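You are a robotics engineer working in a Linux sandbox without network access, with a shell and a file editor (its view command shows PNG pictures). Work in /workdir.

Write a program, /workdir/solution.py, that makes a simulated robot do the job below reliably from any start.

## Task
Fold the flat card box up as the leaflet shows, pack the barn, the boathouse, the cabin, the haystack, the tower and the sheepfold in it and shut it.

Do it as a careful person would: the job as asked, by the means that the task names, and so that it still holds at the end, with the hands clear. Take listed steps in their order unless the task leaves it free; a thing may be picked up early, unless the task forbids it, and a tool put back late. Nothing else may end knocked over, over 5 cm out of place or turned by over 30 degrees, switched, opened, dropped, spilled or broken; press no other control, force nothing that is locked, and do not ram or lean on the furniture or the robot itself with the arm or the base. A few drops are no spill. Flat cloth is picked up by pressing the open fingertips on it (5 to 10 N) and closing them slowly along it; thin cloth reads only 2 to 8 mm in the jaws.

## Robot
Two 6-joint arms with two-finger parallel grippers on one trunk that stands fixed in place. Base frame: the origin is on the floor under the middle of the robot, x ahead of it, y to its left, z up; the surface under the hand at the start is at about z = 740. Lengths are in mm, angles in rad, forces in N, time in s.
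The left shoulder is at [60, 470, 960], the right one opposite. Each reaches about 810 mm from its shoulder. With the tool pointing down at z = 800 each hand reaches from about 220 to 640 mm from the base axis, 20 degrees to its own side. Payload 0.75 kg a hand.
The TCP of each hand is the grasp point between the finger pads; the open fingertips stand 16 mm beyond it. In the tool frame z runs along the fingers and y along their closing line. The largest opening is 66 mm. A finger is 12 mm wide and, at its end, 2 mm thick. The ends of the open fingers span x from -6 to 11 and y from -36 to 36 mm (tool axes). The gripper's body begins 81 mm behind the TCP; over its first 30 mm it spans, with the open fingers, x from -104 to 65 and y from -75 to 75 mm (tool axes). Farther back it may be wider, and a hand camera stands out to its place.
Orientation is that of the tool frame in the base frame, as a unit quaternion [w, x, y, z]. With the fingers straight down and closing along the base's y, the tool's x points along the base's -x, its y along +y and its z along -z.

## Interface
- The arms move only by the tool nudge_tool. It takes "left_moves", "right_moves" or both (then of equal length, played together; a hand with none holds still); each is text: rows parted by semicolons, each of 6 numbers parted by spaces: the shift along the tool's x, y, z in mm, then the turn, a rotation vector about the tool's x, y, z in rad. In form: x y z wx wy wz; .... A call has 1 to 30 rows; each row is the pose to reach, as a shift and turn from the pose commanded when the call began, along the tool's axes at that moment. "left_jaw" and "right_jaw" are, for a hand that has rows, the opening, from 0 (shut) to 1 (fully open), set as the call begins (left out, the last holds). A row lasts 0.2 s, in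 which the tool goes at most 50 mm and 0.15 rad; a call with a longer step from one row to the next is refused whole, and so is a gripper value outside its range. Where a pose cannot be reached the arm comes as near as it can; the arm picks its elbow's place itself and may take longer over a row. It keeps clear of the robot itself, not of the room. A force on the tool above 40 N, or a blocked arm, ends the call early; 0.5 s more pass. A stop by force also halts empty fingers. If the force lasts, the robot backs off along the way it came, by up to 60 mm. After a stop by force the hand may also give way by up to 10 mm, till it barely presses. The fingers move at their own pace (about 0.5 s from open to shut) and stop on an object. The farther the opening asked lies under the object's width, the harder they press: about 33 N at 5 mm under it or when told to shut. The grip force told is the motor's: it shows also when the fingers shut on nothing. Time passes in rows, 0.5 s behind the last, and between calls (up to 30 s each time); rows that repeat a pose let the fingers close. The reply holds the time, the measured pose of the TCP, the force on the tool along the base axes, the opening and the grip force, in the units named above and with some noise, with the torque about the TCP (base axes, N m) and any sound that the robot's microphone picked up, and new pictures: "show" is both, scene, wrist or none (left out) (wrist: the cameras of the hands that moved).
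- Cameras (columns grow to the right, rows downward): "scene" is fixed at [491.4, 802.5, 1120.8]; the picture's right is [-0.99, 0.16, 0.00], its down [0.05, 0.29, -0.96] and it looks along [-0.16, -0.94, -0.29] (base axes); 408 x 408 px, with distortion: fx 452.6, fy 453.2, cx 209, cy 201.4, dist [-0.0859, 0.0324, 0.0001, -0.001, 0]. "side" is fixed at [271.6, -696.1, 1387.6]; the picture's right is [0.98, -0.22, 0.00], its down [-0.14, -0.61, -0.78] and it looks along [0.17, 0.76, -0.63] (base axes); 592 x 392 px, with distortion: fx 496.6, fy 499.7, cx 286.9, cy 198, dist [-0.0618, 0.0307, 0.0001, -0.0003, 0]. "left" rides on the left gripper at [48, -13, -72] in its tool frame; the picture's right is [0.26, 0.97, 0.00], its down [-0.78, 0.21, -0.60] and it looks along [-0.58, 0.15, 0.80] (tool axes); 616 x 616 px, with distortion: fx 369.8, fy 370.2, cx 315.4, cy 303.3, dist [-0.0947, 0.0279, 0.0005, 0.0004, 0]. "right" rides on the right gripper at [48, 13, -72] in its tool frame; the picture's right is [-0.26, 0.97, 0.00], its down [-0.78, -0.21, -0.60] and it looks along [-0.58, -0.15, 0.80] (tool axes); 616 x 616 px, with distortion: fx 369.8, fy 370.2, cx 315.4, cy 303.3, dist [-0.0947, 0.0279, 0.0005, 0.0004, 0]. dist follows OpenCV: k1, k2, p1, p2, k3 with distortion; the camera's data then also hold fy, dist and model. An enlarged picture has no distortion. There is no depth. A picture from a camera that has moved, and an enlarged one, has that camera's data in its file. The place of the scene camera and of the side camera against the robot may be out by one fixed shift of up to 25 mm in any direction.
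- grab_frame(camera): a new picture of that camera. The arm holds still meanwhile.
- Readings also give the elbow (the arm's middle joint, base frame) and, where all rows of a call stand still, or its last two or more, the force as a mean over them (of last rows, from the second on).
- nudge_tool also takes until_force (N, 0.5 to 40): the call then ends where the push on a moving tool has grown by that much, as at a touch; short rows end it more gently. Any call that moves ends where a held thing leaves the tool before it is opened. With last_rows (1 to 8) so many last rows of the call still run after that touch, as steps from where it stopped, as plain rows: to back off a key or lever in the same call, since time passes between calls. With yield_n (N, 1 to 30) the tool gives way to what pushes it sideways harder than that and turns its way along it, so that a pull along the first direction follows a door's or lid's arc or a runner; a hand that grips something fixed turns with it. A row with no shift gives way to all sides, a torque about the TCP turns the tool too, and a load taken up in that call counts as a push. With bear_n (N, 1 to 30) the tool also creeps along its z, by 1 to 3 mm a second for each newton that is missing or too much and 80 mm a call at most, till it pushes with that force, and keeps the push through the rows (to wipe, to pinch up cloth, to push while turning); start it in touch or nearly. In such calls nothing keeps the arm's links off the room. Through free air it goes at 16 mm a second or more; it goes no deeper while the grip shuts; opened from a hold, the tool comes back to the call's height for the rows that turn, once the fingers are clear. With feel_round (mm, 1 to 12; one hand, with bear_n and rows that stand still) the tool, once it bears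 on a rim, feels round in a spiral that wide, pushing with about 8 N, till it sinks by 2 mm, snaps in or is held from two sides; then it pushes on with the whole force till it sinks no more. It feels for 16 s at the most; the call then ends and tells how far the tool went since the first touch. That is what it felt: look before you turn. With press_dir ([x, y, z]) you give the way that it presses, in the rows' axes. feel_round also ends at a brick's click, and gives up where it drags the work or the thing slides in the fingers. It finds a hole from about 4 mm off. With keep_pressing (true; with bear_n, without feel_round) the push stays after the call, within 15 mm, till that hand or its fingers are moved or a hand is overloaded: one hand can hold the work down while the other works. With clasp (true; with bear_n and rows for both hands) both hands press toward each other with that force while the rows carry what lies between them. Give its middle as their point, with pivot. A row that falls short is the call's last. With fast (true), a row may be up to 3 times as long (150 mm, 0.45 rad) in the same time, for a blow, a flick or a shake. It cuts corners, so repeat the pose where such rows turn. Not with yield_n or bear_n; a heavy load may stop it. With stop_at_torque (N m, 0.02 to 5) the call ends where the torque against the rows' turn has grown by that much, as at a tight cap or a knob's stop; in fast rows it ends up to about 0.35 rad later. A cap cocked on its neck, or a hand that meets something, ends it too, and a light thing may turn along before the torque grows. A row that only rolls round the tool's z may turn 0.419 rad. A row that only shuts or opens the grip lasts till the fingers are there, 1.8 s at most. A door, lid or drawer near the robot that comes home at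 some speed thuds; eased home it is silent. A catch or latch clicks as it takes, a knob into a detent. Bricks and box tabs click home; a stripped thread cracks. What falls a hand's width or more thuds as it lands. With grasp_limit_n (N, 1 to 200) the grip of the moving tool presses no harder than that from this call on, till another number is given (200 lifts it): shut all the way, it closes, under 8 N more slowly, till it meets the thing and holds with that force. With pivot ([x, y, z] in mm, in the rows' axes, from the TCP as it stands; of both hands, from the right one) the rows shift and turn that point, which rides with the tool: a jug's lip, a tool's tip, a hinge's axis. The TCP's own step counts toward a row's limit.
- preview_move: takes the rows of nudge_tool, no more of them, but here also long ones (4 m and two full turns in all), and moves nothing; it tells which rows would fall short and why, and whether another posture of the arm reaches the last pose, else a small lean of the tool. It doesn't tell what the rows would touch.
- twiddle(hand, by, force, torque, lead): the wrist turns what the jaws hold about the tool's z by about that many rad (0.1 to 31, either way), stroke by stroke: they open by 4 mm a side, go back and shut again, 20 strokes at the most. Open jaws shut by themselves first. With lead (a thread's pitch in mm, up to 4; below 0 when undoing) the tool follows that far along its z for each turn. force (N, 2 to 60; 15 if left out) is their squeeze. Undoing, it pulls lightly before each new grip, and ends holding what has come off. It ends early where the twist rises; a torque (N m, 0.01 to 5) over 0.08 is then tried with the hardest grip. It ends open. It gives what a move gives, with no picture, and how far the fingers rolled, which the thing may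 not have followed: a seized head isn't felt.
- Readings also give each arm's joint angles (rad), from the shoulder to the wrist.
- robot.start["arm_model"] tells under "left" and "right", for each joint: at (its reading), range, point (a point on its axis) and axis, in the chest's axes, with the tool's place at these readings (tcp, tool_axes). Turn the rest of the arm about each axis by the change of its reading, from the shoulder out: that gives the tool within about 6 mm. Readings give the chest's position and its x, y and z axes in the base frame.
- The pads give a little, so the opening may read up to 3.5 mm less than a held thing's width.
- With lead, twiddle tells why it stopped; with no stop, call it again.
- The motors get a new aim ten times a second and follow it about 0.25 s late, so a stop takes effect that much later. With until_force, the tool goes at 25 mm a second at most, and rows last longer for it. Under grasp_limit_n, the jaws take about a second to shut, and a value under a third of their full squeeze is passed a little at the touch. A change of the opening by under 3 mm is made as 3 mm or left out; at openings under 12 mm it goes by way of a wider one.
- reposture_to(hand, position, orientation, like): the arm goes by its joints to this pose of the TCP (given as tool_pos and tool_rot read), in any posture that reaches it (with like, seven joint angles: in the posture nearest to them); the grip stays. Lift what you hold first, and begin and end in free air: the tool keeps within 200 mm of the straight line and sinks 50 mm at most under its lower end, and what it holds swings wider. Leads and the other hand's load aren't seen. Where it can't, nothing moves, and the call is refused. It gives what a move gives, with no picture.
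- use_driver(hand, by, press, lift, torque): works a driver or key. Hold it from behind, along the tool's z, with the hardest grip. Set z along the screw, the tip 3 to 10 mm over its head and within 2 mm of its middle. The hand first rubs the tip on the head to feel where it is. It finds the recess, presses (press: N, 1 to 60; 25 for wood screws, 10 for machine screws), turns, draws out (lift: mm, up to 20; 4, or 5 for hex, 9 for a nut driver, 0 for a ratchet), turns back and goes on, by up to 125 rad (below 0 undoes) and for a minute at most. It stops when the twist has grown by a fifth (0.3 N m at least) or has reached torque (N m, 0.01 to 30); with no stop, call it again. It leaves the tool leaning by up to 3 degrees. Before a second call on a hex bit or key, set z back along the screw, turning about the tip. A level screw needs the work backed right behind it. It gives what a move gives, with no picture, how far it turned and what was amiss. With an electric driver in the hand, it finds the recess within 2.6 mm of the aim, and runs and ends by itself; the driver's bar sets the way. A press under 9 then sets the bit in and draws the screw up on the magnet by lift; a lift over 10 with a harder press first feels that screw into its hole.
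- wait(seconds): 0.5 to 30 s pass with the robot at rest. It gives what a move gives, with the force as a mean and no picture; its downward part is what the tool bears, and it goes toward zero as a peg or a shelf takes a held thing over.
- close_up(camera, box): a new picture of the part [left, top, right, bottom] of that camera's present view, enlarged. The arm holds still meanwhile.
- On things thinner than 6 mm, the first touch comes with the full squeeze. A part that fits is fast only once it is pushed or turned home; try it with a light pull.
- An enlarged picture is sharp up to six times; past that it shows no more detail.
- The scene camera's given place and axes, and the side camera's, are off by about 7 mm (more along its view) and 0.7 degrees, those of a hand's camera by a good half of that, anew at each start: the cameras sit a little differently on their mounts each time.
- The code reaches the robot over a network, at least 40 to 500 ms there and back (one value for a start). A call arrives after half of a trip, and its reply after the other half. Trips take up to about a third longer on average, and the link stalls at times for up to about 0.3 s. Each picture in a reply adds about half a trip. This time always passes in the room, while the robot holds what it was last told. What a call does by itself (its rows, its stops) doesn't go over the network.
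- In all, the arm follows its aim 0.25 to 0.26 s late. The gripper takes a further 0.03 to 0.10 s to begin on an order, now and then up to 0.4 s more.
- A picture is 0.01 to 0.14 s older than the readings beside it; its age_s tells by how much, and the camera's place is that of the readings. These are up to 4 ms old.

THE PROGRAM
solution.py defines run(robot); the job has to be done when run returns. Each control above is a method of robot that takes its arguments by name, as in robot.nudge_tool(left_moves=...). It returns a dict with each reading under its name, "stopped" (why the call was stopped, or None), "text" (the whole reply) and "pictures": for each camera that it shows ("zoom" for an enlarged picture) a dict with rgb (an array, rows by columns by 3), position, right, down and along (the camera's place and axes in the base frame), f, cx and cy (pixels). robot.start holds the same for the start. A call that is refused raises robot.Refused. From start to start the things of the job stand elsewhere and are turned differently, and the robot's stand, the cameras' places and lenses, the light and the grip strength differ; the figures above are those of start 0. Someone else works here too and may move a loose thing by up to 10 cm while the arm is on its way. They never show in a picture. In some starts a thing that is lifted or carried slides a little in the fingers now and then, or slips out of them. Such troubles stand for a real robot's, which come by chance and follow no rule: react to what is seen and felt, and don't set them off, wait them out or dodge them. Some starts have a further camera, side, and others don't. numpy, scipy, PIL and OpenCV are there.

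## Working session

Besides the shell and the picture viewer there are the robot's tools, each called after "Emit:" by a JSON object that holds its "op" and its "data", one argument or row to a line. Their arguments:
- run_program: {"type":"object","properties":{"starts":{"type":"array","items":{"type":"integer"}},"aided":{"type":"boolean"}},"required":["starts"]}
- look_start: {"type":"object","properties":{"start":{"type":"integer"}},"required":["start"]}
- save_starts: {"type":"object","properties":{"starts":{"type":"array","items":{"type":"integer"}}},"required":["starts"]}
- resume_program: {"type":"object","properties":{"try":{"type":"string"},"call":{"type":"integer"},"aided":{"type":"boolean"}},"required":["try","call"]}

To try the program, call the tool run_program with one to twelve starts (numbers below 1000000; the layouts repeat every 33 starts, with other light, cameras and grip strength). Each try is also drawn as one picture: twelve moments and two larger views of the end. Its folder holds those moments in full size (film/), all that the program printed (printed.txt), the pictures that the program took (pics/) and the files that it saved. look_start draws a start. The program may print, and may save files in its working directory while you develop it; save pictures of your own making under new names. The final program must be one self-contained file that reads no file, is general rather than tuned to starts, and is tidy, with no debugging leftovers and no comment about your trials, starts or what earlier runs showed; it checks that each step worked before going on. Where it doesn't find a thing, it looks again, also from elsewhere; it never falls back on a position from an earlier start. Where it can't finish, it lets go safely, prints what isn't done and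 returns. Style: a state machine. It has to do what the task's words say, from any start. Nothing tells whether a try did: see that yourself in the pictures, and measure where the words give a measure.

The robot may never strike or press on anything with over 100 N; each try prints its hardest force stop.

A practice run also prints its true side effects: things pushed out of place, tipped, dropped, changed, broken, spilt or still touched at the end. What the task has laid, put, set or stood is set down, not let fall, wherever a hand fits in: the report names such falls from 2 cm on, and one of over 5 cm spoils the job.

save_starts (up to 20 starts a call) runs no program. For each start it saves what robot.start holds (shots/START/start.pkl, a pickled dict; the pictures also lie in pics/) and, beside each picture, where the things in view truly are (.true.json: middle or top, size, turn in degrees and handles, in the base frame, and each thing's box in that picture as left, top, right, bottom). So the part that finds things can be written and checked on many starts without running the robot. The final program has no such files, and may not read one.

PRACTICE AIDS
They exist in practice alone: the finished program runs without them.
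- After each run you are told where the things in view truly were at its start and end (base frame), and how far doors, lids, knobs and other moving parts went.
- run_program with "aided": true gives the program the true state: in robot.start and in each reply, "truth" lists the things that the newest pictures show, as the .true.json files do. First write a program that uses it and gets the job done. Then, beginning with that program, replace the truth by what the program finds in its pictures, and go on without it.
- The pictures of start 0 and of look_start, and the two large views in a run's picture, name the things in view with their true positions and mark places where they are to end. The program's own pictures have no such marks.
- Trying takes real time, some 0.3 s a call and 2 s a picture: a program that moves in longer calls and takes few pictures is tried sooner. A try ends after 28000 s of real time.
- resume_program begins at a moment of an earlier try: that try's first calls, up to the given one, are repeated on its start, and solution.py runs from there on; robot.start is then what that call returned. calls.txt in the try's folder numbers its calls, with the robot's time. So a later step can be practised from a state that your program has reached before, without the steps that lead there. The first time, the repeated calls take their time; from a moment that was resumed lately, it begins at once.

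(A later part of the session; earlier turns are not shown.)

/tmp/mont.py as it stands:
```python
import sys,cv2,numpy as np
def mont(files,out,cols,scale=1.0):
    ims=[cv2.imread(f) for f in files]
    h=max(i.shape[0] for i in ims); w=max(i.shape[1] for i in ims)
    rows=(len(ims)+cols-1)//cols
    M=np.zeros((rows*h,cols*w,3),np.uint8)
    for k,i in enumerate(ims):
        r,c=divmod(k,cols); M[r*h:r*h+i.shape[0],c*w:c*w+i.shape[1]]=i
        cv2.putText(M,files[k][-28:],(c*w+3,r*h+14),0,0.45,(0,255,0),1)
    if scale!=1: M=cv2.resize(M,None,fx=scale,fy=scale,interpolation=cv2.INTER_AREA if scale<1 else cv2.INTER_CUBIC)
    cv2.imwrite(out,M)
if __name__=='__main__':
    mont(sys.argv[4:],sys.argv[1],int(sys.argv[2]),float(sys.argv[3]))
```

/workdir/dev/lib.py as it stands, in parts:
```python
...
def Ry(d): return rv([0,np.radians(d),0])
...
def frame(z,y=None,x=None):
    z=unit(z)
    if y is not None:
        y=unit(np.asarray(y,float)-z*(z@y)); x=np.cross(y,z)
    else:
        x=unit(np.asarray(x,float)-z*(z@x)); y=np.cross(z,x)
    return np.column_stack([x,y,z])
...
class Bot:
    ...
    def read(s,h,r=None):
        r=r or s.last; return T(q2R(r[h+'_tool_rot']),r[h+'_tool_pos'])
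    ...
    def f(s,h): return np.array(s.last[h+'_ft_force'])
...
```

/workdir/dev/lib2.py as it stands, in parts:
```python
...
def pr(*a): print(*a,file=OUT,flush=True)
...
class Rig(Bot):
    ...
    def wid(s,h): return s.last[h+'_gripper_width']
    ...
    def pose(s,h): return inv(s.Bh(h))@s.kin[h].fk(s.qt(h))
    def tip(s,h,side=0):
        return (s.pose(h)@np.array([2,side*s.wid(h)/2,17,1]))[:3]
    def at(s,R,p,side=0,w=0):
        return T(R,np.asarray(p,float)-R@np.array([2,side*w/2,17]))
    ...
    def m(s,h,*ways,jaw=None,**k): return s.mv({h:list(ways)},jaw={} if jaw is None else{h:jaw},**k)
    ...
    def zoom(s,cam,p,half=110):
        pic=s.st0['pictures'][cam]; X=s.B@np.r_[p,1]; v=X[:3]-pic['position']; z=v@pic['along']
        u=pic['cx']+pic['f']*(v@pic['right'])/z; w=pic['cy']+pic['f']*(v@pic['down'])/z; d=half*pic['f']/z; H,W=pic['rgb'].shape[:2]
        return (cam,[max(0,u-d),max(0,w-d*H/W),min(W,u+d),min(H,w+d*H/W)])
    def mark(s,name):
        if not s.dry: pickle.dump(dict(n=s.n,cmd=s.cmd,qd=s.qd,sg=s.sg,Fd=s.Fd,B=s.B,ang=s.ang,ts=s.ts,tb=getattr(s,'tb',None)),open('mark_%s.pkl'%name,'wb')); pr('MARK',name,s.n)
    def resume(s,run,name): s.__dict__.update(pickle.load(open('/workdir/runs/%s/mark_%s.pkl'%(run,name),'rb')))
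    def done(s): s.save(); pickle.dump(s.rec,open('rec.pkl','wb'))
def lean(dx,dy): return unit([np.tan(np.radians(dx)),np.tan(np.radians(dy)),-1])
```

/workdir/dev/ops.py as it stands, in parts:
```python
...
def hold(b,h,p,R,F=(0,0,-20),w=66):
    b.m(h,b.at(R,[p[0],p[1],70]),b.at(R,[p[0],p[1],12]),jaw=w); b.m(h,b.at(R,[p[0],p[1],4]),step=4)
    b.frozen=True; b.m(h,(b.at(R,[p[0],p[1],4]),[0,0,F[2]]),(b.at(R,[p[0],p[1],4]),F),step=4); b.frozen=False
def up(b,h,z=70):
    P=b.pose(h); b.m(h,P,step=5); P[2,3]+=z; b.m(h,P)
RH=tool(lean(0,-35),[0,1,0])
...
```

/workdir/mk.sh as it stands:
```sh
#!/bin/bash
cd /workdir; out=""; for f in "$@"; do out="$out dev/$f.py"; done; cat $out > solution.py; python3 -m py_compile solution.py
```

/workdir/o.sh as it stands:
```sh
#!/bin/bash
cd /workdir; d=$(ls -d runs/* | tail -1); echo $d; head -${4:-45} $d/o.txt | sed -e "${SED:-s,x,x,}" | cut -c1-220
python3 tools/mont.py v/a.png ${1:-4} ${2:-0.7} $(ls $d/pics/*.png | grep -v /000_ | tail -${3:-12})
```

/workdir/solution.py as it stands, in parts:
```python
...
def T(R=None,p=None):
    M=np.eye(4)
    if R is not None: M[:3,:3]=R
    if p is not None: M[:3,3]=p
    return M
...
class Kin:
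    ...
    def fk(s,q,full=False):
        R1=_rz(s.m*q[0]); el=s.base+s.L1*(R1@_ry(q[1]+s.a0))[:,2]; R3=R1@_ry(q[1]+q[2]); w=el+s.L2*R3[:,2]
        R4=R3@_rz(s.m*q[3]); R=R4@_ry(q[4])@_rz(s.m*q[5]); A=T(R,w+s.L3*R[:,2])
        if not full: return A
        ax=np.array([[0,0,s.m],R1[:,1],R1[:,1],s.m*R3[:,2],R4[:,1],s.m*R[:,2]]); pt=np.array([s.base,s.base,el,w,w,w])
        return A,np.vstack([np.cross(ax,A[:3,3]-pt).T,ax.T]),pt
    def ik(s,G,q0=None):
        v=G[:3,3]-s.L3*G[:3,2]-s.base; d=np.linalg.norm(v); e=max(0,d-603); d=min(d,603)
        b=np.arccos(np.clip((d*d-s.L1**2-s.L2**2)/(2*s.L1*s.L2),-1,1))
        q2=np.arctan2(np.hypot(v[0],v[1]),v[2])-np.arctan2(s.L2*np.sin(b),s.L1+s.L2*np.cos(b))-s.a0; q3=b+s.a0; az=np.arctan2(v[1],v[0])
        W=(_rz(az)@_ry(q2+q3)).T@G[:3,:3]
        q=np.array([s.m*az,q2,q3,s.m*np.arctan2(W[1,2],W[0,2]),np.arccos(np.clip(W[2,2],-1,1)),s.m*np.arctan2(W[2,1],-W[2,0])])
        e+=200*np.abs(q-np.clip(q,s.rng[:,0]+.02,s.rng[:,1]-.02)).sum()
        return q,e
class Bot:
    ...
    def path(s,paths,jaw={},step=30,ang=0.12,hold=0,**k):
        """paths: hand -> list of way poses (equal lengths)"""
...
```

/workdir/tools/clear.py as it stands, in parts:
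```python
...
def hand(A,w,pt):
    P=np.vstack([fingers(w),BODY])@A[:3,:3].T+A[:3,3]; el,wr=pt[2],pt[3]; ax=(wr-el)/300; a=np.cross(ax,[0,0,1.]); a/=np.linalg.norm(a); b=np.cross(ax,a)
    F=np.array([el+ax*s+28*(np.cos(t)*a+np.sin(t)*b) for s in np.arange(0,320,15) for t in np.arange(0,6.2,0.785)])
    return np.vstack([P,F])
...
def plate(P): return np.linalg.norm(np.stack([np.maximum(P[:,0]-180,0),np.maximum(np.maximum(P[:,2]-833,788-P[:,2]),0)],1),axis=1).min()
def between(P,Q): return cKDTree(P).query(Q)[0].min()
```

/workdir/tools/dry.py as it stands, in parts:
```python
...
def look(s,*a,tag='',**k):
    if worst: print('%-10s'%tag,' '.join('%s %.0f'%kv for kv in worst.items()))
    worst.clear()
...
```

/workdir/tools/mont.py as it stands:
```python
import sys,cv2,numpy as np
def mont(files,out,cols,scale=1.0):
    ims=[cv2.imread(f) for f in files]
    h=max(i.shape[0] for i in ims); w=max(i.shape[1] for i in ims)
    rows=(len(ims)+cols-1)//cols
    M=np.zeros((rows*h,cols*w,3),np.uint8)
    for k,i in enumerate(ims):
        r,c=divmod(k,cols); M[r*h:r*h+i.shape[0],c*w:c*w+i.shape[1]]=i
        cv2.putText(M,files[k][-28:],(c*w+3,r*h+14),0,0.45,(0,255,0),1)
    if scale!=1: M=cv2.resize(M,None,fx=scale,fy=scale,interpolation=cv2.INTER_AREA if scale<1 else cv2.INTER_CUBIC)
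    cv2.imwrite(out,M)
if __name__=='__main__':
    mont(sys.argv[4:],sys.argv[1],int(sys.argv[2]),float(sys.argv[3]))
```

View /workdir/v/a.png

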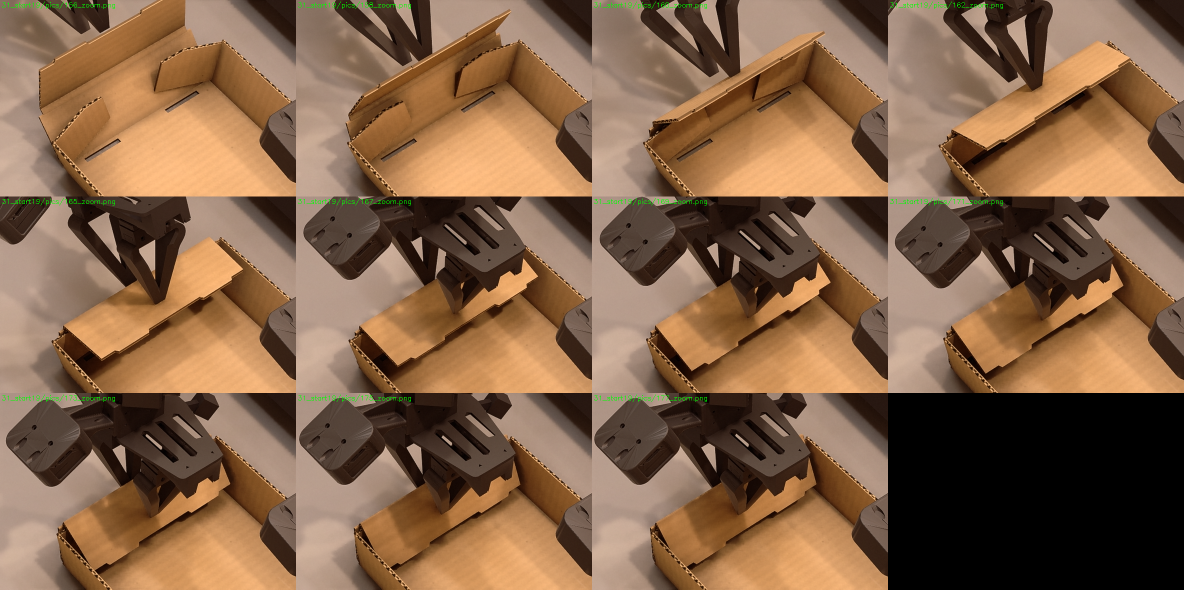

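```bash
cd /workdir; cat > dev/e18.py <<'E'
def run(robot):
    b=Rig(robot); b.resume('030_start19','fw'); sd=-1
    Z=b.zoom('side',[0,-70,30],120)
    up(b,'left',15); hold(b,'left',(0,105),RH,(0,-3,-18))
    t=lambda y,z,l,w=44:b.at(frame(lean(0,l),x=(-1,0,0)),[0,y,z],sd,w)
    u=lambda y,z,l,w=44:b.at(frame(lean(0,l),x=(-1,0,0)),[0,y,z],-sd,w)
    b.m('right',t(-135,110,13,66),t(-170,100,30),jaw=44); b.m('right',u(-130,84,35)); b.look(Z,tag='s')
    b.m('right',u(-110,85,35),u(-80,91,35),u(-53,87,32),step=5); b.look(Z,tag='r')
    b.m('right',u(-42,76,20),u(-37,66,8),u(-36,57,0),step=5); b.look(Z,tag='r'); b.mark('r')
    for z,w in((45,42),(33,37),(25,29),(20,20)):
        b.m('right',t(-78,z,0,w),jaw=w,step=3,grasp_limit_n=20); b.look(Z,tag='w%d'%w); pr(b.wid('right'),b.last['right_gripper_force'])
    r=b.m('right',t(-78,20,0,9),jaw=0,hold=8); pr(b.wid('right'),b.last['right_gripper_force'],[l for l in r['text'].split('\n') if 'sound' in l or 'click' in l]); b.look(Z,tag='shut'); b.mark('shut')
    r=b.m('right',(t(-78,20,0,9),[0,0,-15]),hold=8); pr(b.wid('right'),b.last['right_gripper_force'],[l for l in r['text'].split('\n') if 'sound' in l or 'click' in l]); b.look(Z,tag='down'); b.mark('down')
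    b.m('right',t(-78,20,0,9)); b.m('right',t(-78,20,0,9),jaw=25,hold=3); b.look(Z,tag='open')
    b.done()
E
./mk.sh lib model lib2 ops e18; python3 tools/dry.py | sort -k3 -n | head -2
```

```text
w37        hands 46 plate 101 table 114 reach 132 q5 50 q5lo 54 q46 124
w42        hands 46 plate 104 table 126 reach 131 q5 48 q5lo 56 q46 124
```

Emit:
{"op": "resume_program", "data": {
  "try": "030_start19",
  "call": 116,
  "aided": true
}}

```text
start 19: the program ran to its end; ended at 313 s after 27 calls; force stops 4, the hardest at 51 N; side effects: post box front is still touched; post box inner is still touched; picture: runs/032_start19/film.png
truly, at the start (base frame, mm): flat card box middle [369.0, -51.0, 741.0], turned 2.0 degrees; barn middle [539.0, -30.0, 752.0], turned 32.0 degrees; flat card box inside top [369.0, -49.0, 743.0], turned 2.0 degrees; boathouse middle [575.0, 189.0, 752.0], turned -65.0 degrees; cabin middle [493.0, -312.0, 751.0], turned 58.0 degrees; haystack middle [578.0, 82.0, 752.0], turned -3.0 degrees; tower middle [577.0, -117.0, 751.0], turned 35.0 degrees; sheepfold middle [568.0, 28.0, 748.0], turned -149.0 degrees; flat card box wall top middle [373.0, -180.0, 741.0], turned to -0.0 degrees (shut 90.0, open 0.0); flat card box front wall middle [372.0, -152.0, 741.0], turned to -0.0 degrees (shut 90.0, open 0.0); flat card box inner wall middle [373.0, -208.0, 741.0], turned to 0.0 degrees (shut 90.0, open 0.0); flat card box right front ear middle [478.0, -150.0, 741.0], turned to -0.0 degrees (shut 90.0, open 0.0); flat card box left front ear middle [266.0, -156.0, 741.0], turned to -0.0 degrees (shut 90.0, open 0.0); flat card box lid middle [363.0, 146.0, 741.0], turned to 0.0 degrees (shut 90.0, open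 0.0); flat card box left lid wing middle [267.0, 147.0, 741.0], turned to 0.0 degrees (shut 90.0, open 0.0); flat card box back wall middle [366.0, 50.0, 741.0], turned to -0.0 degrees (shut 90.0, open 0.0)
truly, at the end (base frame, mm): flat card box middle [345.0, -29.0, 741.0], turned 3.0 degrees; barn middle [553.0, -27.0, 752.0], turned 19.0 degrees; flat card box inside top [345.0, -28.0, 743.0], turned 3.0 degrees; boathouse middle [575.0, 189.0, 752.0], turned -65.0 degrees; cabin middle [493.0, -312.0, 751.0], turned 58.0 degrees; haystack middle [578.0, 82.0, 752.0], turned -3.0 degrees; tower middle [577.0, -117.0, 751.0], turned 35.0 degrees; sheepfold middle [568.0, 28.0, 748.0], turned -149.0 degrees; flat card box wall top middle [350.0, -105.0, 794.0], turned to 24.1 degrees (shut 90.0, open 0.0); flat card box inner wall middle [349.0, -88.0, 778.0], turned to 115.5 degrees (shut 90.0, open 0.0); flat card box back wall middle [339.0, 72.0, 741.0], turned to -0.0 degrees (shut 90.0, open 0.0); flat card box front wall middle [350.0, -106.0, 766.0], turned to 89.5 degrees (shut 90.0, open 0.0); flat card box right front ear middle [404.0, -100.0, 769.0], turned to 89.5 degrees (shut 90.0, open 0.0); flat card box left front ear middle [295.0, -106.0, 769.0], turned to 89.5 degrees (shut 90.0, open 0.0); flat card box right back ear middle [423.0, 76.0, 766.0], turned to -1.1 degrees (shut 90.0, open 0.0); flat card box left back ear middle [250.0, 65.0, 765.0], turned to -11.6 degrees (shut 90.0, open 0.0)
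truly, parts that move: flat card box wall top turns from 90 (shut) to 0 (open) degrees: -0 at the start, -0 to 24.1 on the way, 24.1 at the end; flat card box front wall turns from 90 (shut) to 0 (open) degrees: -0 at the start, -0 to 91.1 on the way, 89.5 at the end; flat card box inner wall turns from 90 (shut) to 0 (open) degrees: 0 at the start, 0 to 115.5 on the way, 115.5 at the end; flat card box right front ear turns from 90 (shut) to 0 (open) degrees: -0 at the start, -0 to 93.9 on the way, 89.5 at the end; flat card box left front ear turns from 90 (shut) to 0 (open) degrees: -0 at the start, -0 to 93.4 on the way, 89.5 at the end; flat card box lid turns from 90 (shut) to 0 (open) degrees: 0 at the start, 0 to 0.1 on the way, 0.1 at the end; flat card box left lid wing turns from 90 (shut) to 0 (open) degrees: 0 at the start, 0 to 0 on the way, 0 at the end; flat card box back wall turns from 90 (shut) to 0 (open) degrees: -0 at the start, -0 to 0.3 on the way, -0 at the end
STOP stopped in row 3 (right hand): the force on the tool passed its limit at 44 N (the readings are from after the stop); the commanded pose is now the measured one
STOP stopped in row 11 (right hand): the force on the tool passed its limit at 47 N (the readings are from after the stop); the commanded pose is now the measured one
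STOP stopped in row 4 (right hand): the force on the tool passed its limit at 51 N (the readings are from after the stop); the commanded pose is now the measured one
STOP stopped in row 9 (right hand): the force on the tool passed its limit at 40 N (the readings are from after the stop); the commanded pose is now the measured one
```

```bash
cd /workdir; SED='s/LBE=-12//;s/RBE=-1 //' ./o.sh 4 0.5 10
```

```text
runs/032_start19
s FW=50 IW=40  RFE=78 WT=1 | box 341 -40 2.1  |L 2 105 5 f 2 2 21 |R -1 -163 60 f 1 1 2
r FW=85 IW=46 LFE=88 RFE=88 WT=3 | box 341 -40 2.1  |L 2 105 5 f 2 2 20 |R 1 -91 64 f -3 -3 2
r FW=91 IW=78 LFE=92 RFE=94 WT=7 | box 341 -40 2.0  |L 2 105 5 f 3 -0 19 |R 1 -78 63 f -3 -5 7
MARK r 128
w42 FW=91 IW=87 LFE=92 RFE=94 WT=10 | box 341 -40 2.1  |L 2 105 5 f 2 1 18 |R 1 -75 54 f -2 -2 13
41.6 1.7
w37 FW=91 IW=93 LFE=91 RFE=93 WT=8 | box 341 -40 2.2  |L 3 105 5 f 3 0 16 |R 1 -75 50 f -8 -6 32
39.5 6.9
w29 FW=90 IW=95 LFE=90 RFE=90 WT=9 | box 341 -40 2.2  |L 2 105 5 f -1 2 7 |R 1 -76 50 f -2 -5 8
32.5 6.2
w20 FW=91 IW=100  LFE=91 RFE=91 WT=8 | box 343 -34 3.0  |L 2 99 5 f -0 1 0 |R 1 -78 50 f -0 -3 2
28.8 2.4
28.8 0.0 []
shut FW=90 IW=106  LFE=90 RFE=90 WT=8 | box 344 -31 3.0  |L 1 96 5 f -1 1 1 |R 2 -82 51 f -1 -1 2
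MARK shut 138
20.8 6.9 []
down FW=91 IW=109  LFE=91 RFE=91 WT=15 | box 344 -31 3.1  |L 1 96 5 f -0 1 0 |R 3 -77 45 f 1 0 6
MARK down 140
open FW=90 IW=115  LFE=90 RFE=90 WT=23 | box 345 -29 3.4  |L -0 94 5 f -0 1 0 |R 4 -78 35 f -0 2 14
```

View /workdir/v/a.png

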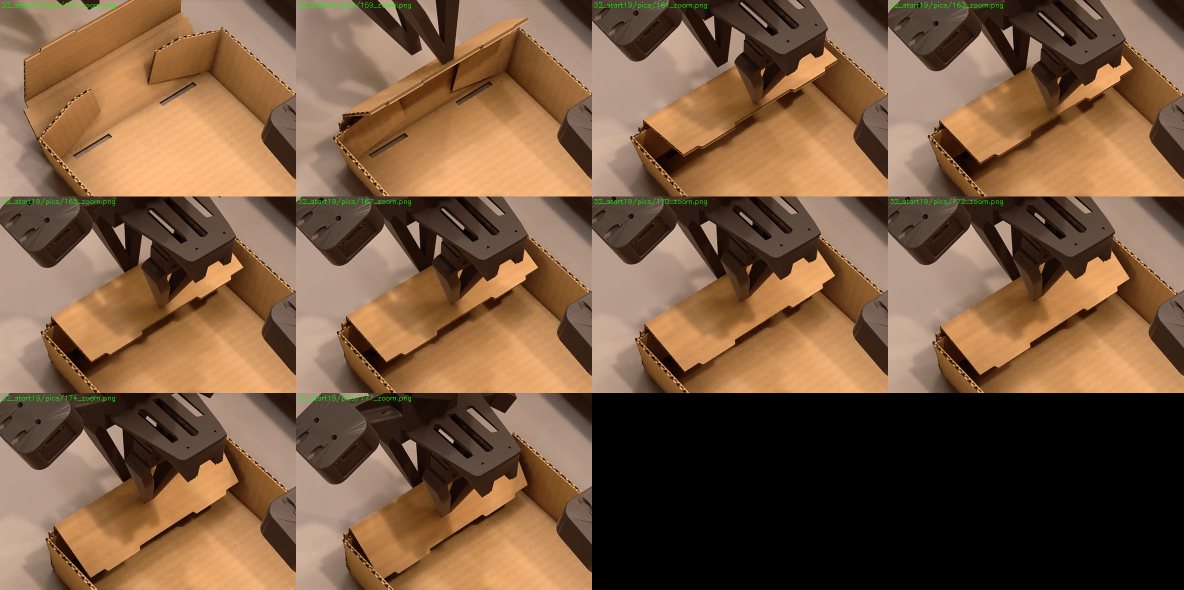

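```bash
cd /workdir; python3 - <<'E'
s=open('dev/e18.py').read()
s=s.replace("w=44","w=52").replace("jaw=44","jaw=52").replace("u(-37,66,8),u(-36,57,0)","u(-38,66,8),u(-37,57,0),u(-37,42,0)")
s=s.replace("for z,w in((45,42),(33,37),(25,29),(20,20)):","for y,z,w in((-84,36,44),(-79,30,36),(-78,24,28),(-78,20,19)):").replace("t(-78,z,0,w)","t(y,z,0,w)")
open('dev/e18.py','w').write(s)
E
./mk.sh lib model lib2 ops e18; python3 tools/dry.py | sort -k3 -n | head -2
```

```text
w36        hands 51 plate 100 table 112 reach 136 q5 51 q5lo 53 q46 125
w44        hands 51 plate 101 table 118 reach 136 q5 51 q5lo 54 q46 125
```

Emit:
{"op": "resume_program", "data": {
  "try": "030_start19",
  "call": 116,
  "aided": true
}}

```text
start 19: the program ran to its end; ended at 316 s after 27 calls; force stops 0; side effects: post box inner is still touched; post box back is still touched; picture: runs/033_start19/film.png
truly, at the start (base frame, mm): flat card box middle [369.0, -51.0, 741.0], turned 2.0 degrees; barn middle [539.0, -30.0, 752.0], turned 32.0 degrees; flat card box inside top [369.0, -49.0, 743.0], turned 2.0 degrees; boathouse middle [575.0, 189.0, 752.0], turned -65.0 degrees; cabin middle [493.0, -312.0, 751.0], turned 58.0 degrees; haystack middle [578.0, 82.0, 752.0], turned -3.0 degrees; tower middle [577.0, -117.0, 751.0], turned 35.0 degrees; sheepfold middle [568.0, 28.0, 748.0], turned -149.0 degrees; flat card box wall top middle [373.0, -180.0, 741.0], turned to -0.0 degrees (shut 90.0, open 0.0); flat card box front wall middle [372.0, -152.0, 741.0], turned to -0.0 degrees (shut 90.0, open 0.0); flat card box inner wall middle [373.0, -208.0, 741.0], turned to 0.0 degrees (shut 90.0, open 0.0); flat card box right front ear middle [478.0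, -150.0, 741.0], turned to -0.0 degrees (shut 90.0, open 0.0); flat card box left front ear middle [266.0, -156.0, 741.0], turned to -0.0 degrees (shut 90.0, open 0.0); flat card box lid middle [363.0, 146.0, 741.0], turned to 0.0 degrees (shut 90.0, open 0.0); flat card box left lid wing middle [267.0, 147.0, 741.0], turned to 0.0 degrees (shut 90.0, open 0.0); flat card box back wall middle [366.0, 50.0, 741.0], turned to -0.0 degrees (shut 90.0, open 0.0)
truly, at the end (base frame, mm): flat card box middle [340.0, -40.0, 741.0], turned 2.0 degrees; barn middle [553.0, -27.0, 752.0], turned 19.0 degrees; flat card box inside top [340.0, -38.0, 743.0], turned 2.0 degrees; boathouse middle [575.0, 189.0, 752.0], turned -65.0 degrees; cabin middle [493.0, -312.0, 751.0], turned 58.0 degrees; haystack middle [578.0, 82.0, 752.0], turned -3.0 degrees; tower middle [577.0, -117.0, 751.0], turned 35.0 degrees; sheepfold middle [568.0, 28.0, 748.0], turned -149.0 degrees; flat card box wall top middle [343.0, -115.0, 793.0], turned to 48.6 degrees (shut 90.0, open 0.0); flat card box inner wall middle [343.0, -103.0, 773.0], turned to 110.4 degrees (shut 90.0, open 0.0); flat card box front wall middle [343.0, -117.0, 766.0], turned to 88.9 degrees (shut 90.0, open 0.0); flat card box back wall middle [336.0, 61.0, 741.0], turned to -0.0 degrees (shut 90.0, open 0.0); flat card box right front ear middle [396.0, -111.0, 767.0], turned to 89.5 degrees (shut 90.0, open 0.0); flat card box left front ear middle [290.0, -115.0, 767.0], turned to 89.5 degrees (shut 90.0, open 0.0); flat card box right back ear middle [419.0, 64.0, 766.0], turned to -1.1 degrees (shut 90.0, open 0.0); flat card box lid middle [333.0, 157.0, 742.0], turned to 0.1 degrees (shut 90.0, open 0.0)
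truly, parts that move: flat card box wall top turns from 90 (shut) to 0 (open) degrees: -0 at the start, -0 to 59.3 on the way, 48.6 at the end; flat card box front wall turns from 90 (shut) to 0 (open) degrees: -0 at the start, -0 to 91.5 on the way, 88.9 at the end; flat card box inner wall turns from 90 (shut) to 0 (open) degrees: 0 at the start, 0 to 124.3 on the way, 110.4 at the end; flat card box right front ear turns from 90 (shut) to 0 (open) degrees: -0 at the start, -0 to 94.7 on the way, 89.5 at the end; flat card box left front ear turns from 90 (shut) to 0 (open) degrees: -0 at the start, -0 to 94.9 on the way, 89.5 at the end; flat card box lid turns from 90 (shut) to 0 (open) degrees: 0 at the start, 0 to 0.1 on the way, 0.1 at the end; flat card box left lid wing turns from 90 (shut) to 0 (open) degrees: 0 at the start, 0 to 0 on the way, 0 at the end; flat card box back wall turns from 90 (shut) to 0 (open) degrees: -0 at the start, -0 to 0.3 on the way, -0 at the end
```

```bash
cd /workdir; SED='s/LBE=-12//;s/RBE=-1 //' ./o.sh 4 0.5 8
```

```text
runs/033_start19
s FW=50 IW=40  RFE=78 WT=1 | box 340 -40 2.0  |L 3 105 4 f 2 2 21 |R 0 -171 55 f 1 1 2
r FW=84 IW=48 LFE=88 RFE=88 WT=3 | box 340 -40 2.0  |L 3 105 4 f 2 2 20 |R 1 -98 60 f -3 -3 2
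r FW=92 IW=84 LFE=95 RFE=95 WT=7 | box 340 -40 2.1  |L 3 105 4 f 3 -0 18 |R 1 -85 57 f -5 -6 20
MARK r 128
w44 FW=91 IW=93 LFE=94 RFE=94 WT=8 | box 340 -40 2.1  |L 3 105 4 f 1 2 19 |R 1 -78 50 f -6 -6 18
43.9 0.1
w36 FW=91 IW=108 LFE=91 RFE=91 WT=11 | box 340 -40 2.1  |L 3 105 4 f 1 3 20 |R 2 -76 39 f -5 -6 12
37.6 7.5
w28 FW=90 IW=114 LFE=91 RFE=91 WT=13 | box 340 -40 2.1  |L 3 105 4 f 2 1 20 |R 3 -76 36 f -3 -2 19
33.4 16.7
w19 FW=90 IW=117 LFE=90 RFE=90 WT=21 | box 340 -40 2.1  |L 3 105 4 f 1 2 19 |R 3 -77 32 f -3 -0 20
29.0 16.9
16.2 15.7 []
shut FW=90 IW=124 LFE=90 RFE=90 WT=36 | box 340 -40 2.1  |L 3 105 4 f 2 3 20 |R 3 -77 30 f 0 2 6
MARK shut 138
8.2 19.0 []
down FW=90 IW=121 LFE=90 RFE=90 WT=58 | box 340 -40 2.1  |L 3 105 4 f 1 2 21 |R 3 -76 27 f 2 3 8
MARK down 140
open FW=89 IW=111 LFE=90 RFE=90 WT=49 | box 340 -40 2.3  |L 3 105 5 f 2 2 19 |R 3 -85 28 f -2 0 1
```

View /workdir/v/a.png

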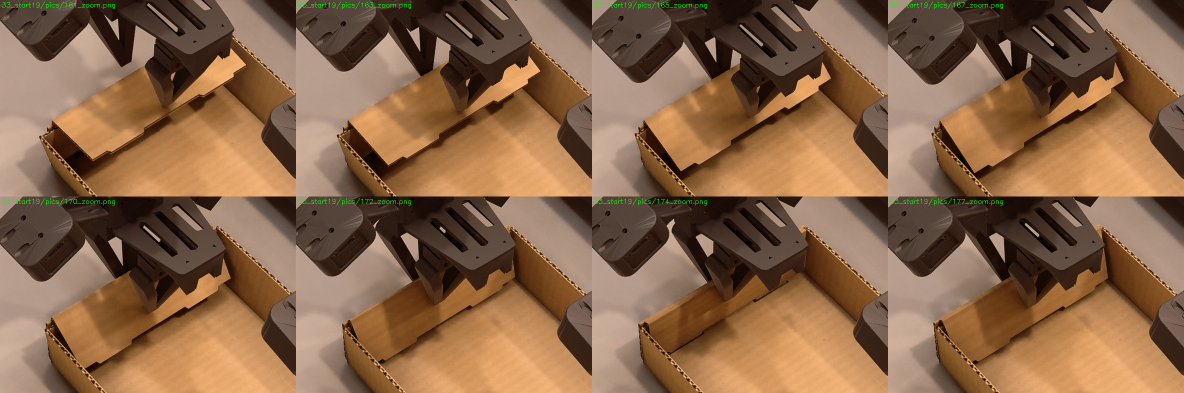

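```bash
cd /workdir; cat > dev/e19.py <<'E'
def snd(r): return [l for l in r['text'].split('\n') if not any(k in l for k in('left_','right_','chest','time','joints allow'))]
def run(robot):
    b=Rig(robot); b.resume('033_start19','down'); sd=-1
    Z=b.zoom('side',[0,-70,30],100)
    t=lambda y,z,l,w=44:b.at(frame(lean(0,l),x=(-1,0,0)),[0,y,z],sd,w)
    for z in(14,8,2):
        r=b.m('right',(t(-78,z,0,9),[0,0,-15]),hold=5,step=3); pr(b.wid('right'),b.last['right_gripper_force'],snd(r)); b.look(Z,tag='down')
    r=b.m('right',t(-78,22,0,9),jaw=13,hold=3,step=4); b.look(Z,tag='loose')
    r=b.m('right',t(-78,32,0,9),hold=1,step=4); b.look(Z,tag='up')
    r=b.m('right',t(-78,32,0,9),jaw=0,hold=6,step=4,grasp_limit_n=12);  pr(b.wid('right'),b.last['right_gripper_force'],snd(r)); b.look(Z,tag='shut')
    r=b.m('right',(t(-78,10,0,9),[0,0,-15]),hold=5,step=3); pr(b.wid('right'),b.last['right_gripper_force'],snd(r)); b.look(Z,tag='down')
    b.m('right',t(-78,20,0,9)); b.m('right',t(-78,20,0,9),jaw=30,hold=3); b.look(Z,tag='open')
    b.done()
E
./mk.sh lib model lib2 ops e19
```

```text
(no output)
```

Emit:
{"op": "resume_program", "data": {
  "try": "033_start19",
  "call": 140,
  "aided": true
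}}

```text
start 19: the program ran to its end; ended at 338 s after 17 calls; force stops 1, the hardest at 40 N; side effects: post box front is still touched; post box inner is still touched; picture: runs/034_start19/film.png
truly, at the start (base frame, mm): flat card box middle [369.0, -51.0, 741.0], turned 2.0 degrees; barn middle [539.0, -30.0, 752.0], turned 32.0 degrees; flat card box inside top [369.0, -49.0, 743.0], turned 2.0 degrees; boathouse middle [575.0, 189.0, 752.0], turned -65.0 degrees; cabin middle [493.0, -312.0, 751.0], turned 58.0 degrees; haystack middle [578.0, 82.0, 752.0], turned -3.0 degrees; tower middle [577.0, -117.0, 751.0], turned 35.0 degrees; sheepfold middle [568.0, 28.0, 748.0], turned -149.0 degrees; flat card box wall top middle [373.0, -180.0, 741.0], turned to -0.0 degrees (shut 90.0, open 0.0); flat card box front wall middle [372.0, -152.0, 741.0], turned to -0.0 degrees (shut 90.0, open 0.0); flat card box inner wall middle [373.0, -208.0, 741.0], turned to 0.0 degrees (shut 90.0, open 0.0); flat card box right front ear middle [478.0, -150.0, 741.0], turned to -0.0 degrees (shut 90.0, open 0.0); flat card box left front ear middle [266.0, -156.0, 741.0], turned to -0.0 degrees (shut 90.0, open 0.0); flat card box lid middle [363.0, 146.0, 741.0], turned to 0.0 degrees (shut 90.0, open 0.0); flat card box left lid wing middle [267.0, 147.0, 741.0], turned to 0.0 degrees (shut 90.0, open 0.0); flat card box back wall middle [366.0, 50.0, 741.0], turned to -0.0 degrees (shut 90.0, open 0.0)
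truly, at the end (base frame, mm): flat card box middle [338.0, -58.0, 742.0], turned 2.0 degrees; barn middle [553.0, -27.0, 752.0], turned 19.0 degrees; flat card box inside top [338.0, -57.0, 743.0], turned 2.0 degrees; boathouse middle [575.0, 189.0, 752.0], turned -65.0 degrees; cabin middle [493.0, -312.0, 751.0], turned 58.0 degrees; haystack middle [578.0, 82.0, 752.0], turned -3.0 degrees; tower middle [577.0, -117.0, 751.0], turned 35.0 degrees; sheepfold middle [568.0, 28.0, 748.0], turned -149.0 degrees; flat card box inner wall middle [340.0, -119.0, 775.0], turned to 104.8 degrees (shut 90.0, open 0.0); flat card box front wall middle [340.0, -136.0, 767.0], turned to 88.0 degrees (shut 90.0, open 0.0); flat card box wall top middle [340.0, -134.0, 793.0], turned to 46.4 degrees (shut 90.0, open 0.0); flat card box back wall middle [335.0, 43.0, 742.0], turned to 0.1 degrees (shut 90.0, open 0.0); flat card box right front ear middle [393.0, -130.0, 767.0], turned to 89.4 degrees (shut 90.0, open 0.0); flat card box left front ear middle [287.0, -133.0, 767.0], turned to 89.4 degrees (shut 90.0, open 0.0); flat card box lid middle [332.0, 139.0, 741.0], turned to 0.0 degrees (shut 90.0, open 0.0); flat card box right back ear middle [417.0, 45.0, 766.0], turned to -1.1 degrees (shut 90.0, open 0.0)
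truly, parts that move: flat card box wall top turns from 90 (shut) to 0 (open) degrees: -0 at the start, -0 to 61.6 on the way, 46.4 at the end; flat card box front wall turns from 90 (shut) to 0 (open) degrees: -0 at the start, -0 to 91.5 on the way, 88 at the end; flat card box inner wall turns from 90 (shut) to 0 (open) degrees: 0 at the start, 0 to 124.3 on the way, 104.8 at the end; flat card box right front ear turns from 90 (shut) to 0 (open) degrees: -0 at the start, -0 to 94.7 on the way, 89.4 at the end; flat card box left front ear turns from 90 (shut) to 0 (open) degrees: -0 at the start, -0 to 94.9 on the way, 89.4 at the end; flat card box lid turns from 90 (shut) to 0 (open) degrees: 0 at the start, 0 to 4.4 on the way, 0 at the end; flat card box left lid wing turns from 90 (shut) to 0 (open) degrees: 0 at the start, 0 to 0 on the way, 0 at the end; flat card box back wall turns from 90 (shut) to 0 (open) degrees: -0 at the start, -0 to 2.4 on the way, 0.1 at the end
STOP stopped in row 2 (right hand): the force on the tool passed its limit at 40 N (the readings are from after the stop); the commanded pose is now the measured one
```

```bash
cd /workdir; SED='s/LBE=-12//;s/RBE=-1 //' ./o.sh 4 0.5 8
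```

```text
runs/034_start19
8.4 19.5 []
down FW=90 IW=119 LFE=90 RFE=90 WT=60 | box 340 -40 2.3  |L 3 105 4 f 2 2 19 |R 3 -76 22 f -0 1 22
8.4 19.6 []
down FW=90 IW=118 LFE=90 RFE=90 WT=61 | box 340 -40 2.3  |L 3 105 4 f 1 2 19 |R 3 -76 17 f -1 0 24
8.4 19.5 []
down FW=90 IW=118 LFE=90 RFE=90 WT=62 | box 340 -40 2.3  |L 3 105 4 f 2 2 21 |R 3 -77 11 f -0 1 22
loose FW=90 IW=118 LFE=90 RFE=90 WT=57 | box 340 -40 2.3  |L 3 105 4 f -1 1 6 |R 0 -84 3 f 0 2 1
up BW=2 FW=90 IW=120 LFE=90 RFE=90 WT=56 lid=4 | box 340 -40 1.9 t6 |L 3 104 6 f -0 -0 5 |R -1 -84 30 f 0 3 -4
9.0 19.5 ['stops so far: 1, the hardest at 40 N']
shut BW=2 FW=90 IW=120 LFE=90 RFE=90 WT=59 lid=4 | box 340 -40 2.2 t6 |L 3 104 6 f 0 1 2 |R 0 -80 32 f 1 1 -0
8.4 17.8 ['stops so far: 1, the hardest at 40 N']
down FW=90 IW=119 LFE=90 RFE=90 WT=61 | box 339 -46 1.8  |L 4 110 6 f 1 0 0 |R 0 -76 11 f -2 -4 21
open FW=88 IW=105 LFE=89 RFE=89 WT=46 | box 338 -59 1.8  |L 6 123 6 f -1 -0 1 |R -0 -78 20 f 2 4 -3
```

View /workdir/v/a.png

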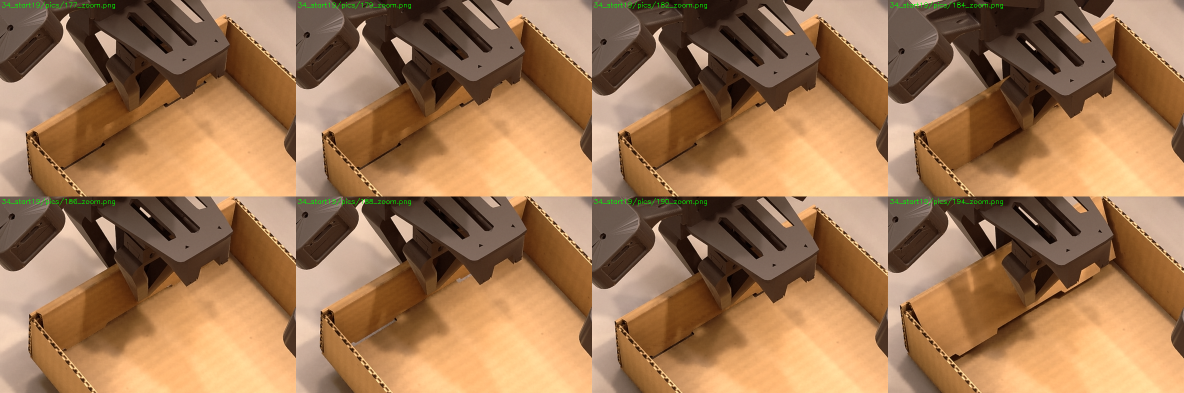

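```bash
cd /workdir; cat > tools/srch.py <<'E'
import sys,pickle,os,itertools; sys.path.insert(0,'/workdir/tools')
import numpy as np, clear
src=open('/workdir/solution.py').read(); os.chdir('/tmp'); exec(src)
class Fake: start=pickle.load(open('/workdir/shots/19/start.pkl','rb'))
b=Rig(Fake()); b.B=T(None,[340,-40,740])
def H(h,P,w):
    q,e=b.kin[h].ik(b.B@P); A,_,pt=b.kin[h].fk(q,True); return clear.hand(A,w,pt),e,np.degrees(q),603-np.linalg.norm(pt[3]-pt[1])
def azi(a): return np.array([np.cos(np.radians(a)),np.sin(np.radians(a)),0])
E
cat > /tmp/s.py <<'E'
exec(open('/workdir/tools/srch.py').read())
for xr,xl in((3,-62),(3,62),(40,-55),(-40,55)):
  for cr in(-1,1):
    Q,e,q,_=H('right',b.at(frame([0,0,-1],x=(cr,0,0)),[xr,-73,20]),10)
    if e>0 or (xr==3 and cr==1): continue
    out=[]
    for lx,ly,a in itertools.product((-25,-12,0,12,25),(0,-15,-30),range(0,360,30)):
        if np.hypot(lx,ly)>36: continue
        X,e,q,m=H('left',b.at(frame(lean(lx,ly),x=azi(a)),[xl,-71,54]),0)
        if e==0: out.append((round(min(clear.between(X,Q),clear.plate(X))),lx,ly,a,round(m),round(q[4])))
    print(xr,xl,cr,sorted(out)[::-1][:4])
E
python3 /tmp/s.py
```

```text
3 -62 -1 [(5, 25, 0, 0, 8, 77), (4, 25, 0, 270, 10, 77), (3, 25, 0, 300, 10, 77), (3, 25, 0, 240, 9, 77)]
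3 62 -1 [(2, 0, -30, 330, 21, 53), (1, 25, -15, 330, 17, 55), (1, 25, -15, 240, 16, 55), (1, 25, -15, 210, 16, 56)]
40 -55 -1 [(15, 25, -15, 210, 56, 49), (13, 12, -30, 0, 94, 27), (12, 12, -15, 0, 46, 53), (12, 12, -30, 30, 93, 27)]
40 -55 1 [(2, 25, 0, 300, 8, 77), (2, 25, 0, 240, 8, 77), (2, 25, 0, 210, 7, 78), (2, 25, 0, 120, 4, 79)]
-40 55 -1 [(2, 12, -30, 210, 43, 38), (2, 12, -30, 180, 43, 39), (2, 0, -30, 300, 25, 51), (2, 0, -30, 60, 23, 52)]
-40 55 1 [(4, 0, -30, 270, 25, 51), (4, 0, -30, 210, 23, 52), (4, 0, -30, 90, 22, 52), (3, 0, -30, 180, 22, 52)]
```

```bash
cd /workdir; cat > /tmp/s.py <<'E'
exec(open('/workdir/tools/srch.py').read())
for xr,xl,lr in((30,-45,-25),(-30,45,25),(0,-55,-30),(0,55,30)):
  for cr in(-1,1):
    Q,e,q,mr=H('right',b.at(frame(lean(lr,0),x=(cr,0,0)),[xr,-73,20]),10)
    if e>0: continue
    out=[]
    for lx,ly,a in itertools.product((-25,-12,0,12,25),(0,-15,-30),range(0,360,45)):
        if np.hypot(lx,ly)>36: continue
        X,e,q,m=H('left',b.at(frame(lean(lx,ly),x=azi(a)),[xl,-71,54]),0)
        if e==0: out.append((round(min(clear.between(X,Q),clear.plate(X))),lx,ly,a,round(m),round(q[4])))
    print(xr,xl,lr,cr,round(mr),round(clear.plate(Q)),sorted(out)[::-1][:4])
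E
python3 /tmp/s.py
```

```text
30 -45 -25 -1 64 170 [(26, 12, -30, 135, 88, 28), (25, 25, 0, 180, 3, 79), (24, 12, -15, 135, 40, 54), (23, 25, -15, 180, 53, 50)]
30 -45 -25 1 67 146 [(5, 25, 0, 90, 2, 80), (4, 12, -30, 0, 90, 28), (3, 25, 0, 315, 6, 78), (3, 25, 0, 135, 2, 80)]
-30 45 25 -1 212 26 [(4, -12, -30, 180, 3, 68), (3, -12, -30, 225, 5, 67), (2, 25, -15, 270, 24, 53), (2, 25, -15, 225, 23, 54)]
-30 45 25 1 213 0 [(26, -12, -30, 45, 5, 67), (19, -12, -30, 225, 5, 67), (17, -12, -30, 180, 3, 68), (15, -12, -30, 0, 6, 67)]
0 -55 -30 -1 74 150 [(18, 25, -15, 135, 54, 50), (18, 12, -30, 135, 92, 28), (16, 25, 0, 180, 6, 78), (16, 12, -15, 315, 47, 53)]
0 -55 -30 1 77 135 [(5, 25, 0, 90, 4, 79), (4, 12, -15, 315, 47, 53), (3, 12, -30, 135, 92, 28), (3, 12, -30, 0, 94, 27)]
0 55 30 -1 206 49 [(2, 12, -30, 315, 45, 38), (2, 12, -30, 135, 42, 39), (2, 0, -30, 225, 23, 52), (2, 0, -30, 45, 23, 52)]
0 55 30 1 207 0 [(4, 0, -30, 270, 25, 51), (4, 0, -30, 225, 23, 52), (4, 0, -30, 180, 22, 52), (4, 0, -30, 90, 22, 52)]
```

```bash
cd /workdir; cat >> dev/ops.py <<'E'
def snd(r): return [l for l in r['text'].split('\n') if not any(k in l for k in('left_','right_','chest','time','joints allow','stops so'))]
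def azi(a): return np.array([np.cos(np.radians(a)),np.sin(np.radians(a)),0])
E
cat > dev/e20.py <<'E'
def run(robot):
    b=Rig(robot); b.resume('030_start19','fw'); sd=-1; X=28
    Z=b.zoom('side',[0,-70,30],100)
    up(b,'left',15); hold(b,'left',(0,105),RH,(0,-3,-18))
    R=lambda l,k=25:Ry(k)@frame(lean(0,l),x=(-1,0,0))
    t=lambda y,z,l,w=52,k=25:b.at(R(l,k),[X,y,z],sd,w)
    u=lambda y,z,l,w=52,k=25:b.at(R(l,k),[X,y,z],-sd,w)
    b.m('right',t(-135,110,13,66,0),t(-170,100,30,k=0),jaw=52); b.m('right',u(-130,84,35,k=0))
    b.m('right',u(-110,85,35,k=0),u(-80,91,35,k=5),u(-53,87,32,k=10),u(-42,76,20,k=18),u(-38,66,8),u(-37,57,0),u(-37,42,0),step=5); b.look(Z,tag='r')
    for y,z,w in((-84,36,44),(-79,30,36),(-78,24,28),(-78,20,19)):
        b.m('right',t(y,z,0,w),jaw=w,step=3,grasp_limit_n=20); pr(b.wid('right'),b.last['right_gripper_force'],b.tip('right',sd),b.f('right'))
    r=b.m('right',t(-78,22,0,9),jaw=0,hold=12); pr(b.wid('right'),b.last['right_gripper_force'],snd(r)); b.look(Z,tag='shut')
    RL=frame(lean(12,-30),x=azi(135)); up(b,'left',60); b.m('left',b.at(RL,[-45,0,90]),b.at(RL,[-45,-71,70]),jaw=0); b.m('left',b.at(RL,[-45,-71,60]),step=3); b.look(Z,tag='over'); b.mark('over')
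    for F in(5,12,20,28):
        r=b.m('left',(b.at(RL,[-45,-71,53]),[0,0,-F]),step=3,hold=3); pr(b.wid('right'),snd(r)); b.look(Z,tag='F%d'%F)
    b.mark('pressed')
    up(b,'left',20); b.m('right',b.pose('right')); b.m('right',b.pose('right'),jaw=30,hold=3); b.look(Z,tag='open')
    b.done()
E
./mk.sh lib model lib2 ops e20; python3 tools/dry.py
```

```text
r          hands 57 plate 75 table 39 reach 53 q5 18 q5lo 23 q46 67
shut       hands 59 plate 170 table 64 reach 53 q5 19 q5lo 83 q46 138
over       hands 22 plate 45 table 39 reach 85 q5 74 q5lo 20 q46 67
F5         hands 24 plate 42 table 93 reach 86 q5 75 q5lo 29 q46 147
F12        hands 24 plate 42 table 93 reach 86 q5 76 q5lo 29 q46 147
F20        hands 24 plate 42 table 93 reach 86 q5 76 q5lo 29 q46 147
F28        hands 24 plate 42 table 93 reach 86 q5 76 q5lo 29 q46 147
open       hands 24 plate 42 table 66 reach 61 q5 22 q5lo 29 q46 140
```

Emit:
{"op": "resume_program", "data": {
  "try": "030_start19",
  "call": 116,
  "aided": true
}}

```text
start 19: the program ran to its end; ended at 334 s after 33 calls; force stops 0; side effects: post box inner is still touched; picture: runs/035_start19/film.png
truly, at the start (base frame, mm): flat card box middle [369.0, -51.0, 741.0], turned 2.0 degrees; barn middle [539.0, -30.0, 752.0], turned 32.0 degrees; flat card box inside top [369.0, -49.0, 743.0], turned 2.0 degrees; boathouse middle [575.0, 189.0, 752.0], turned -65.0 degrees; cabin middle [493.0, -312.0, 751.0], turned 58.0 degrees; haystack middle [578.0, 82.0, 752.0], turned -3.0 degrees; tower middle [577.0, -117.0, 751.0], turned 35.0 degrees; sheepfold middle [568.0, 28.0, 748.0], turned -149.0 degrees; flat card box wall top middle [373.0, -180.0, 741.0], turned to -0.0 degrees (shut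 90.0, open 0.0); flat card box front wall middle [372.0, -152.0, 741.0], turned to -0.0 degrees (shut 90.0, open 0.0); flat card box inner wall middle [373.0, -208.0, 741.0], turned to 0.0 degrees (shut 90.0, open 0.0); flat card box right front ear middle [478.0, -150.0, 741.0], turned to -0.0 degrees (shut 90.0, open 0.0); flat card box left front ear middle [266.0, -156.0, 741.0], turned to -0.0 degrees (shut 90.0, open 0.0); flat card box lid middle [363.0, 146.0, 741.0], turned to 0.0 degrees (shut 90.0, open 0.0); flat card box left lid wing middle [267.0, 147.0, 741.0], turned to 0.0 degrees (shut 90.0, open 0.0); flat card box back wall middle [366.0, 50.0, 741.0], turned to -0.0 degrees (shut 90.0, open 0.0)
truly, at the end (base frame, mm): flat card box middle [344.0, -40.0, 742.0], turned 3.0 degrees; barn middle [553.0, -27.0, 752.0], turned 19.0 degrees; flat card box inside top [344.0, -38.0, 743.0], turned 3.0 degrees; boathouse middle [575.0, 189.0, 752.0], turned -65.0 degrees; cabin middle [493.0, -312.0, 751.0], turned 58.0 degrees; haystack middle [578.0, 82.0, 752.0], turned -3.0 degrees; tower middle [577.0, -117.0, 751.0], turned 35.0 degrees; sheepfold middle [568.0, 28.0, 748.0], turned -149.0 degrees; flat card box right front ear middle [400.0, -111.0, 767.0], turned to 89.2 degrees (shut 90.0, open 0.0); flat card box left front ear middle [294.0, -116.0, 767.0], turned to 89.3 degrees (shut 90.0, open 0.0); flat card box wall top middle [347.0, -117.0, 793.0], turned to 43.8 degrees (shut 90.0, open 0.0); flat card box inner wall middle [347.0, -99.0, 778.0], turned to 97.4 degrees (shut 90.0, open 0.0); flat card box front wall middle [347.0, -118.0, 766.0], turned to 86.4 degrees (shut 90.0, open 0.0); flat card box left side middle [261.0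, -44.0, 766.0], turned to 87.8 degrees (shut 90.0, open 0.0); flat card box right side middle [426.0, -36.0, 766.0], turned to 87.7 degrees (shut 90.0, open 0.0); flat card box left back ear middle [251.0, 56.0, 766.0], turned to -11.6 degrees (shut 90.0, open 0.0)
truly, parts that move: flat card box wall top turns from 90 (shut) to 0 (open) degrees: -0 at the start, -0 to 60.4 on the way, 43.8 at the end; flat card box front wall turns from 90 (shut) to 0 (open) degrees: -0 at the start, -0 to 91.4 on the way, 86.4 at the end; flat card box inner wall turns from 90 (shut) to 0 (open) degrees: 0 at the start, 0 to 125.2 on the way, 97.4 at the end; flat card box right front ear turns from 90 (shut) to 0 (open) degrees: -0 at the start, -0 to 94 on the way, 89.2 at the end; flat card box left front ear turns from 90 (shut) to 0 (open) degrees: -0 at the start, -0 to 90 on the way, 89.3 at the end; flat card box lid turns from 90 (shut) to 0 (open) degrees: 0 at the start, 0 to 0.1 on the way, 0 at the end; flat card box left lid wing turns from 90 (shut) to 0 (open) degrees: 0 at the start, 0 to 0 on the way, 0 at the end; flat card box back wall turns from 90 (shut) to 0 (open) degrees: -0 at the start, -0 to -0 on the way, -0 at the end
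```

```bash
cd /workdir; SED='s/LBE=-12//;s/RBE=-1 //' ./o.sh 4 0.5 8
```

```text
runs/035_start19
r FW=91 IW=84 RFE=94 RS=78 WT=9 | box 340 -40 2.1  |L 3 105 4 f 1 0 16 |R 30 -86 58 f -4 -7 21
43.5 0.1 [ 29.3 -80.1  49.3] [-2.4 -4.6 17.4]
37.8 6.7 [ 29.4 -77.4  40.8] [ -8.6 -10.2  15.5]
32.3 17.0 [ 29.8 -77.   36.8] [-2.4 -1.2 21.1]
27.5 17.3 [ 30.1 -77.2  36.1] [-0.4  0.2 11.7]
16.4 17.3 []
shut FW=90 IW=125 RFE=90 RS=86 WT=29 | box 340 -40 2.0  |L 3 105 4 f 0 2 20 |R 30 -77 36 f -2 1 8
over FW=90 IW=122  LFE=90 LS=88 RFE=90 RS=88 WT=55 | box 343 -39 2.2  |L -47 -72 58 f 1 -1 1 |R 29 -77 35 f -3 -2 -1
MARK over 136
8.4 []
F5 FW=90 IW=121  LFE=90 LS=88 RFE=90 RS=88 WT=57 | box 344 -39 2.3  |L -47 -71 53 f -2 1 10 |R 29 -77 35 f -2 -3 1
8.2 []
F12 FW=90 IW=120  LFE=90 LS=88 RFE=90 RS=88 WT=60 | box 344 -39 2.4 t1 |L -46 -70 52 f -4 6 15 |R 29 -78 35 f -2 -2 2
8.2 []
F20 FW=90 IW=119  LFE=90 LS=88 RFE=90 RS=88 WT=60 | box 344 -39 2.5 t1 |L -46 -68 51 f -2 2 22 |R 29 -78 35 f 0 -1 1
8.2 []
F28 FW=90 IW=119  LFE=90 LS=88 RFE=90 RS=88 WT=60 | box 342 -39 2.6  |L -46 -50 9 f 3 -2 10 |R 30 -77 35 f -1 -0 0
MARK pressed 144
open FW=86 IW=98  LFE=89 LS=88 RFE=89 RS=88 WT=44 | box 344 -40 2.8  |L -46 -46 29 f 0 -2 -3 |R 30 -87 38 f -1 0 0
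```

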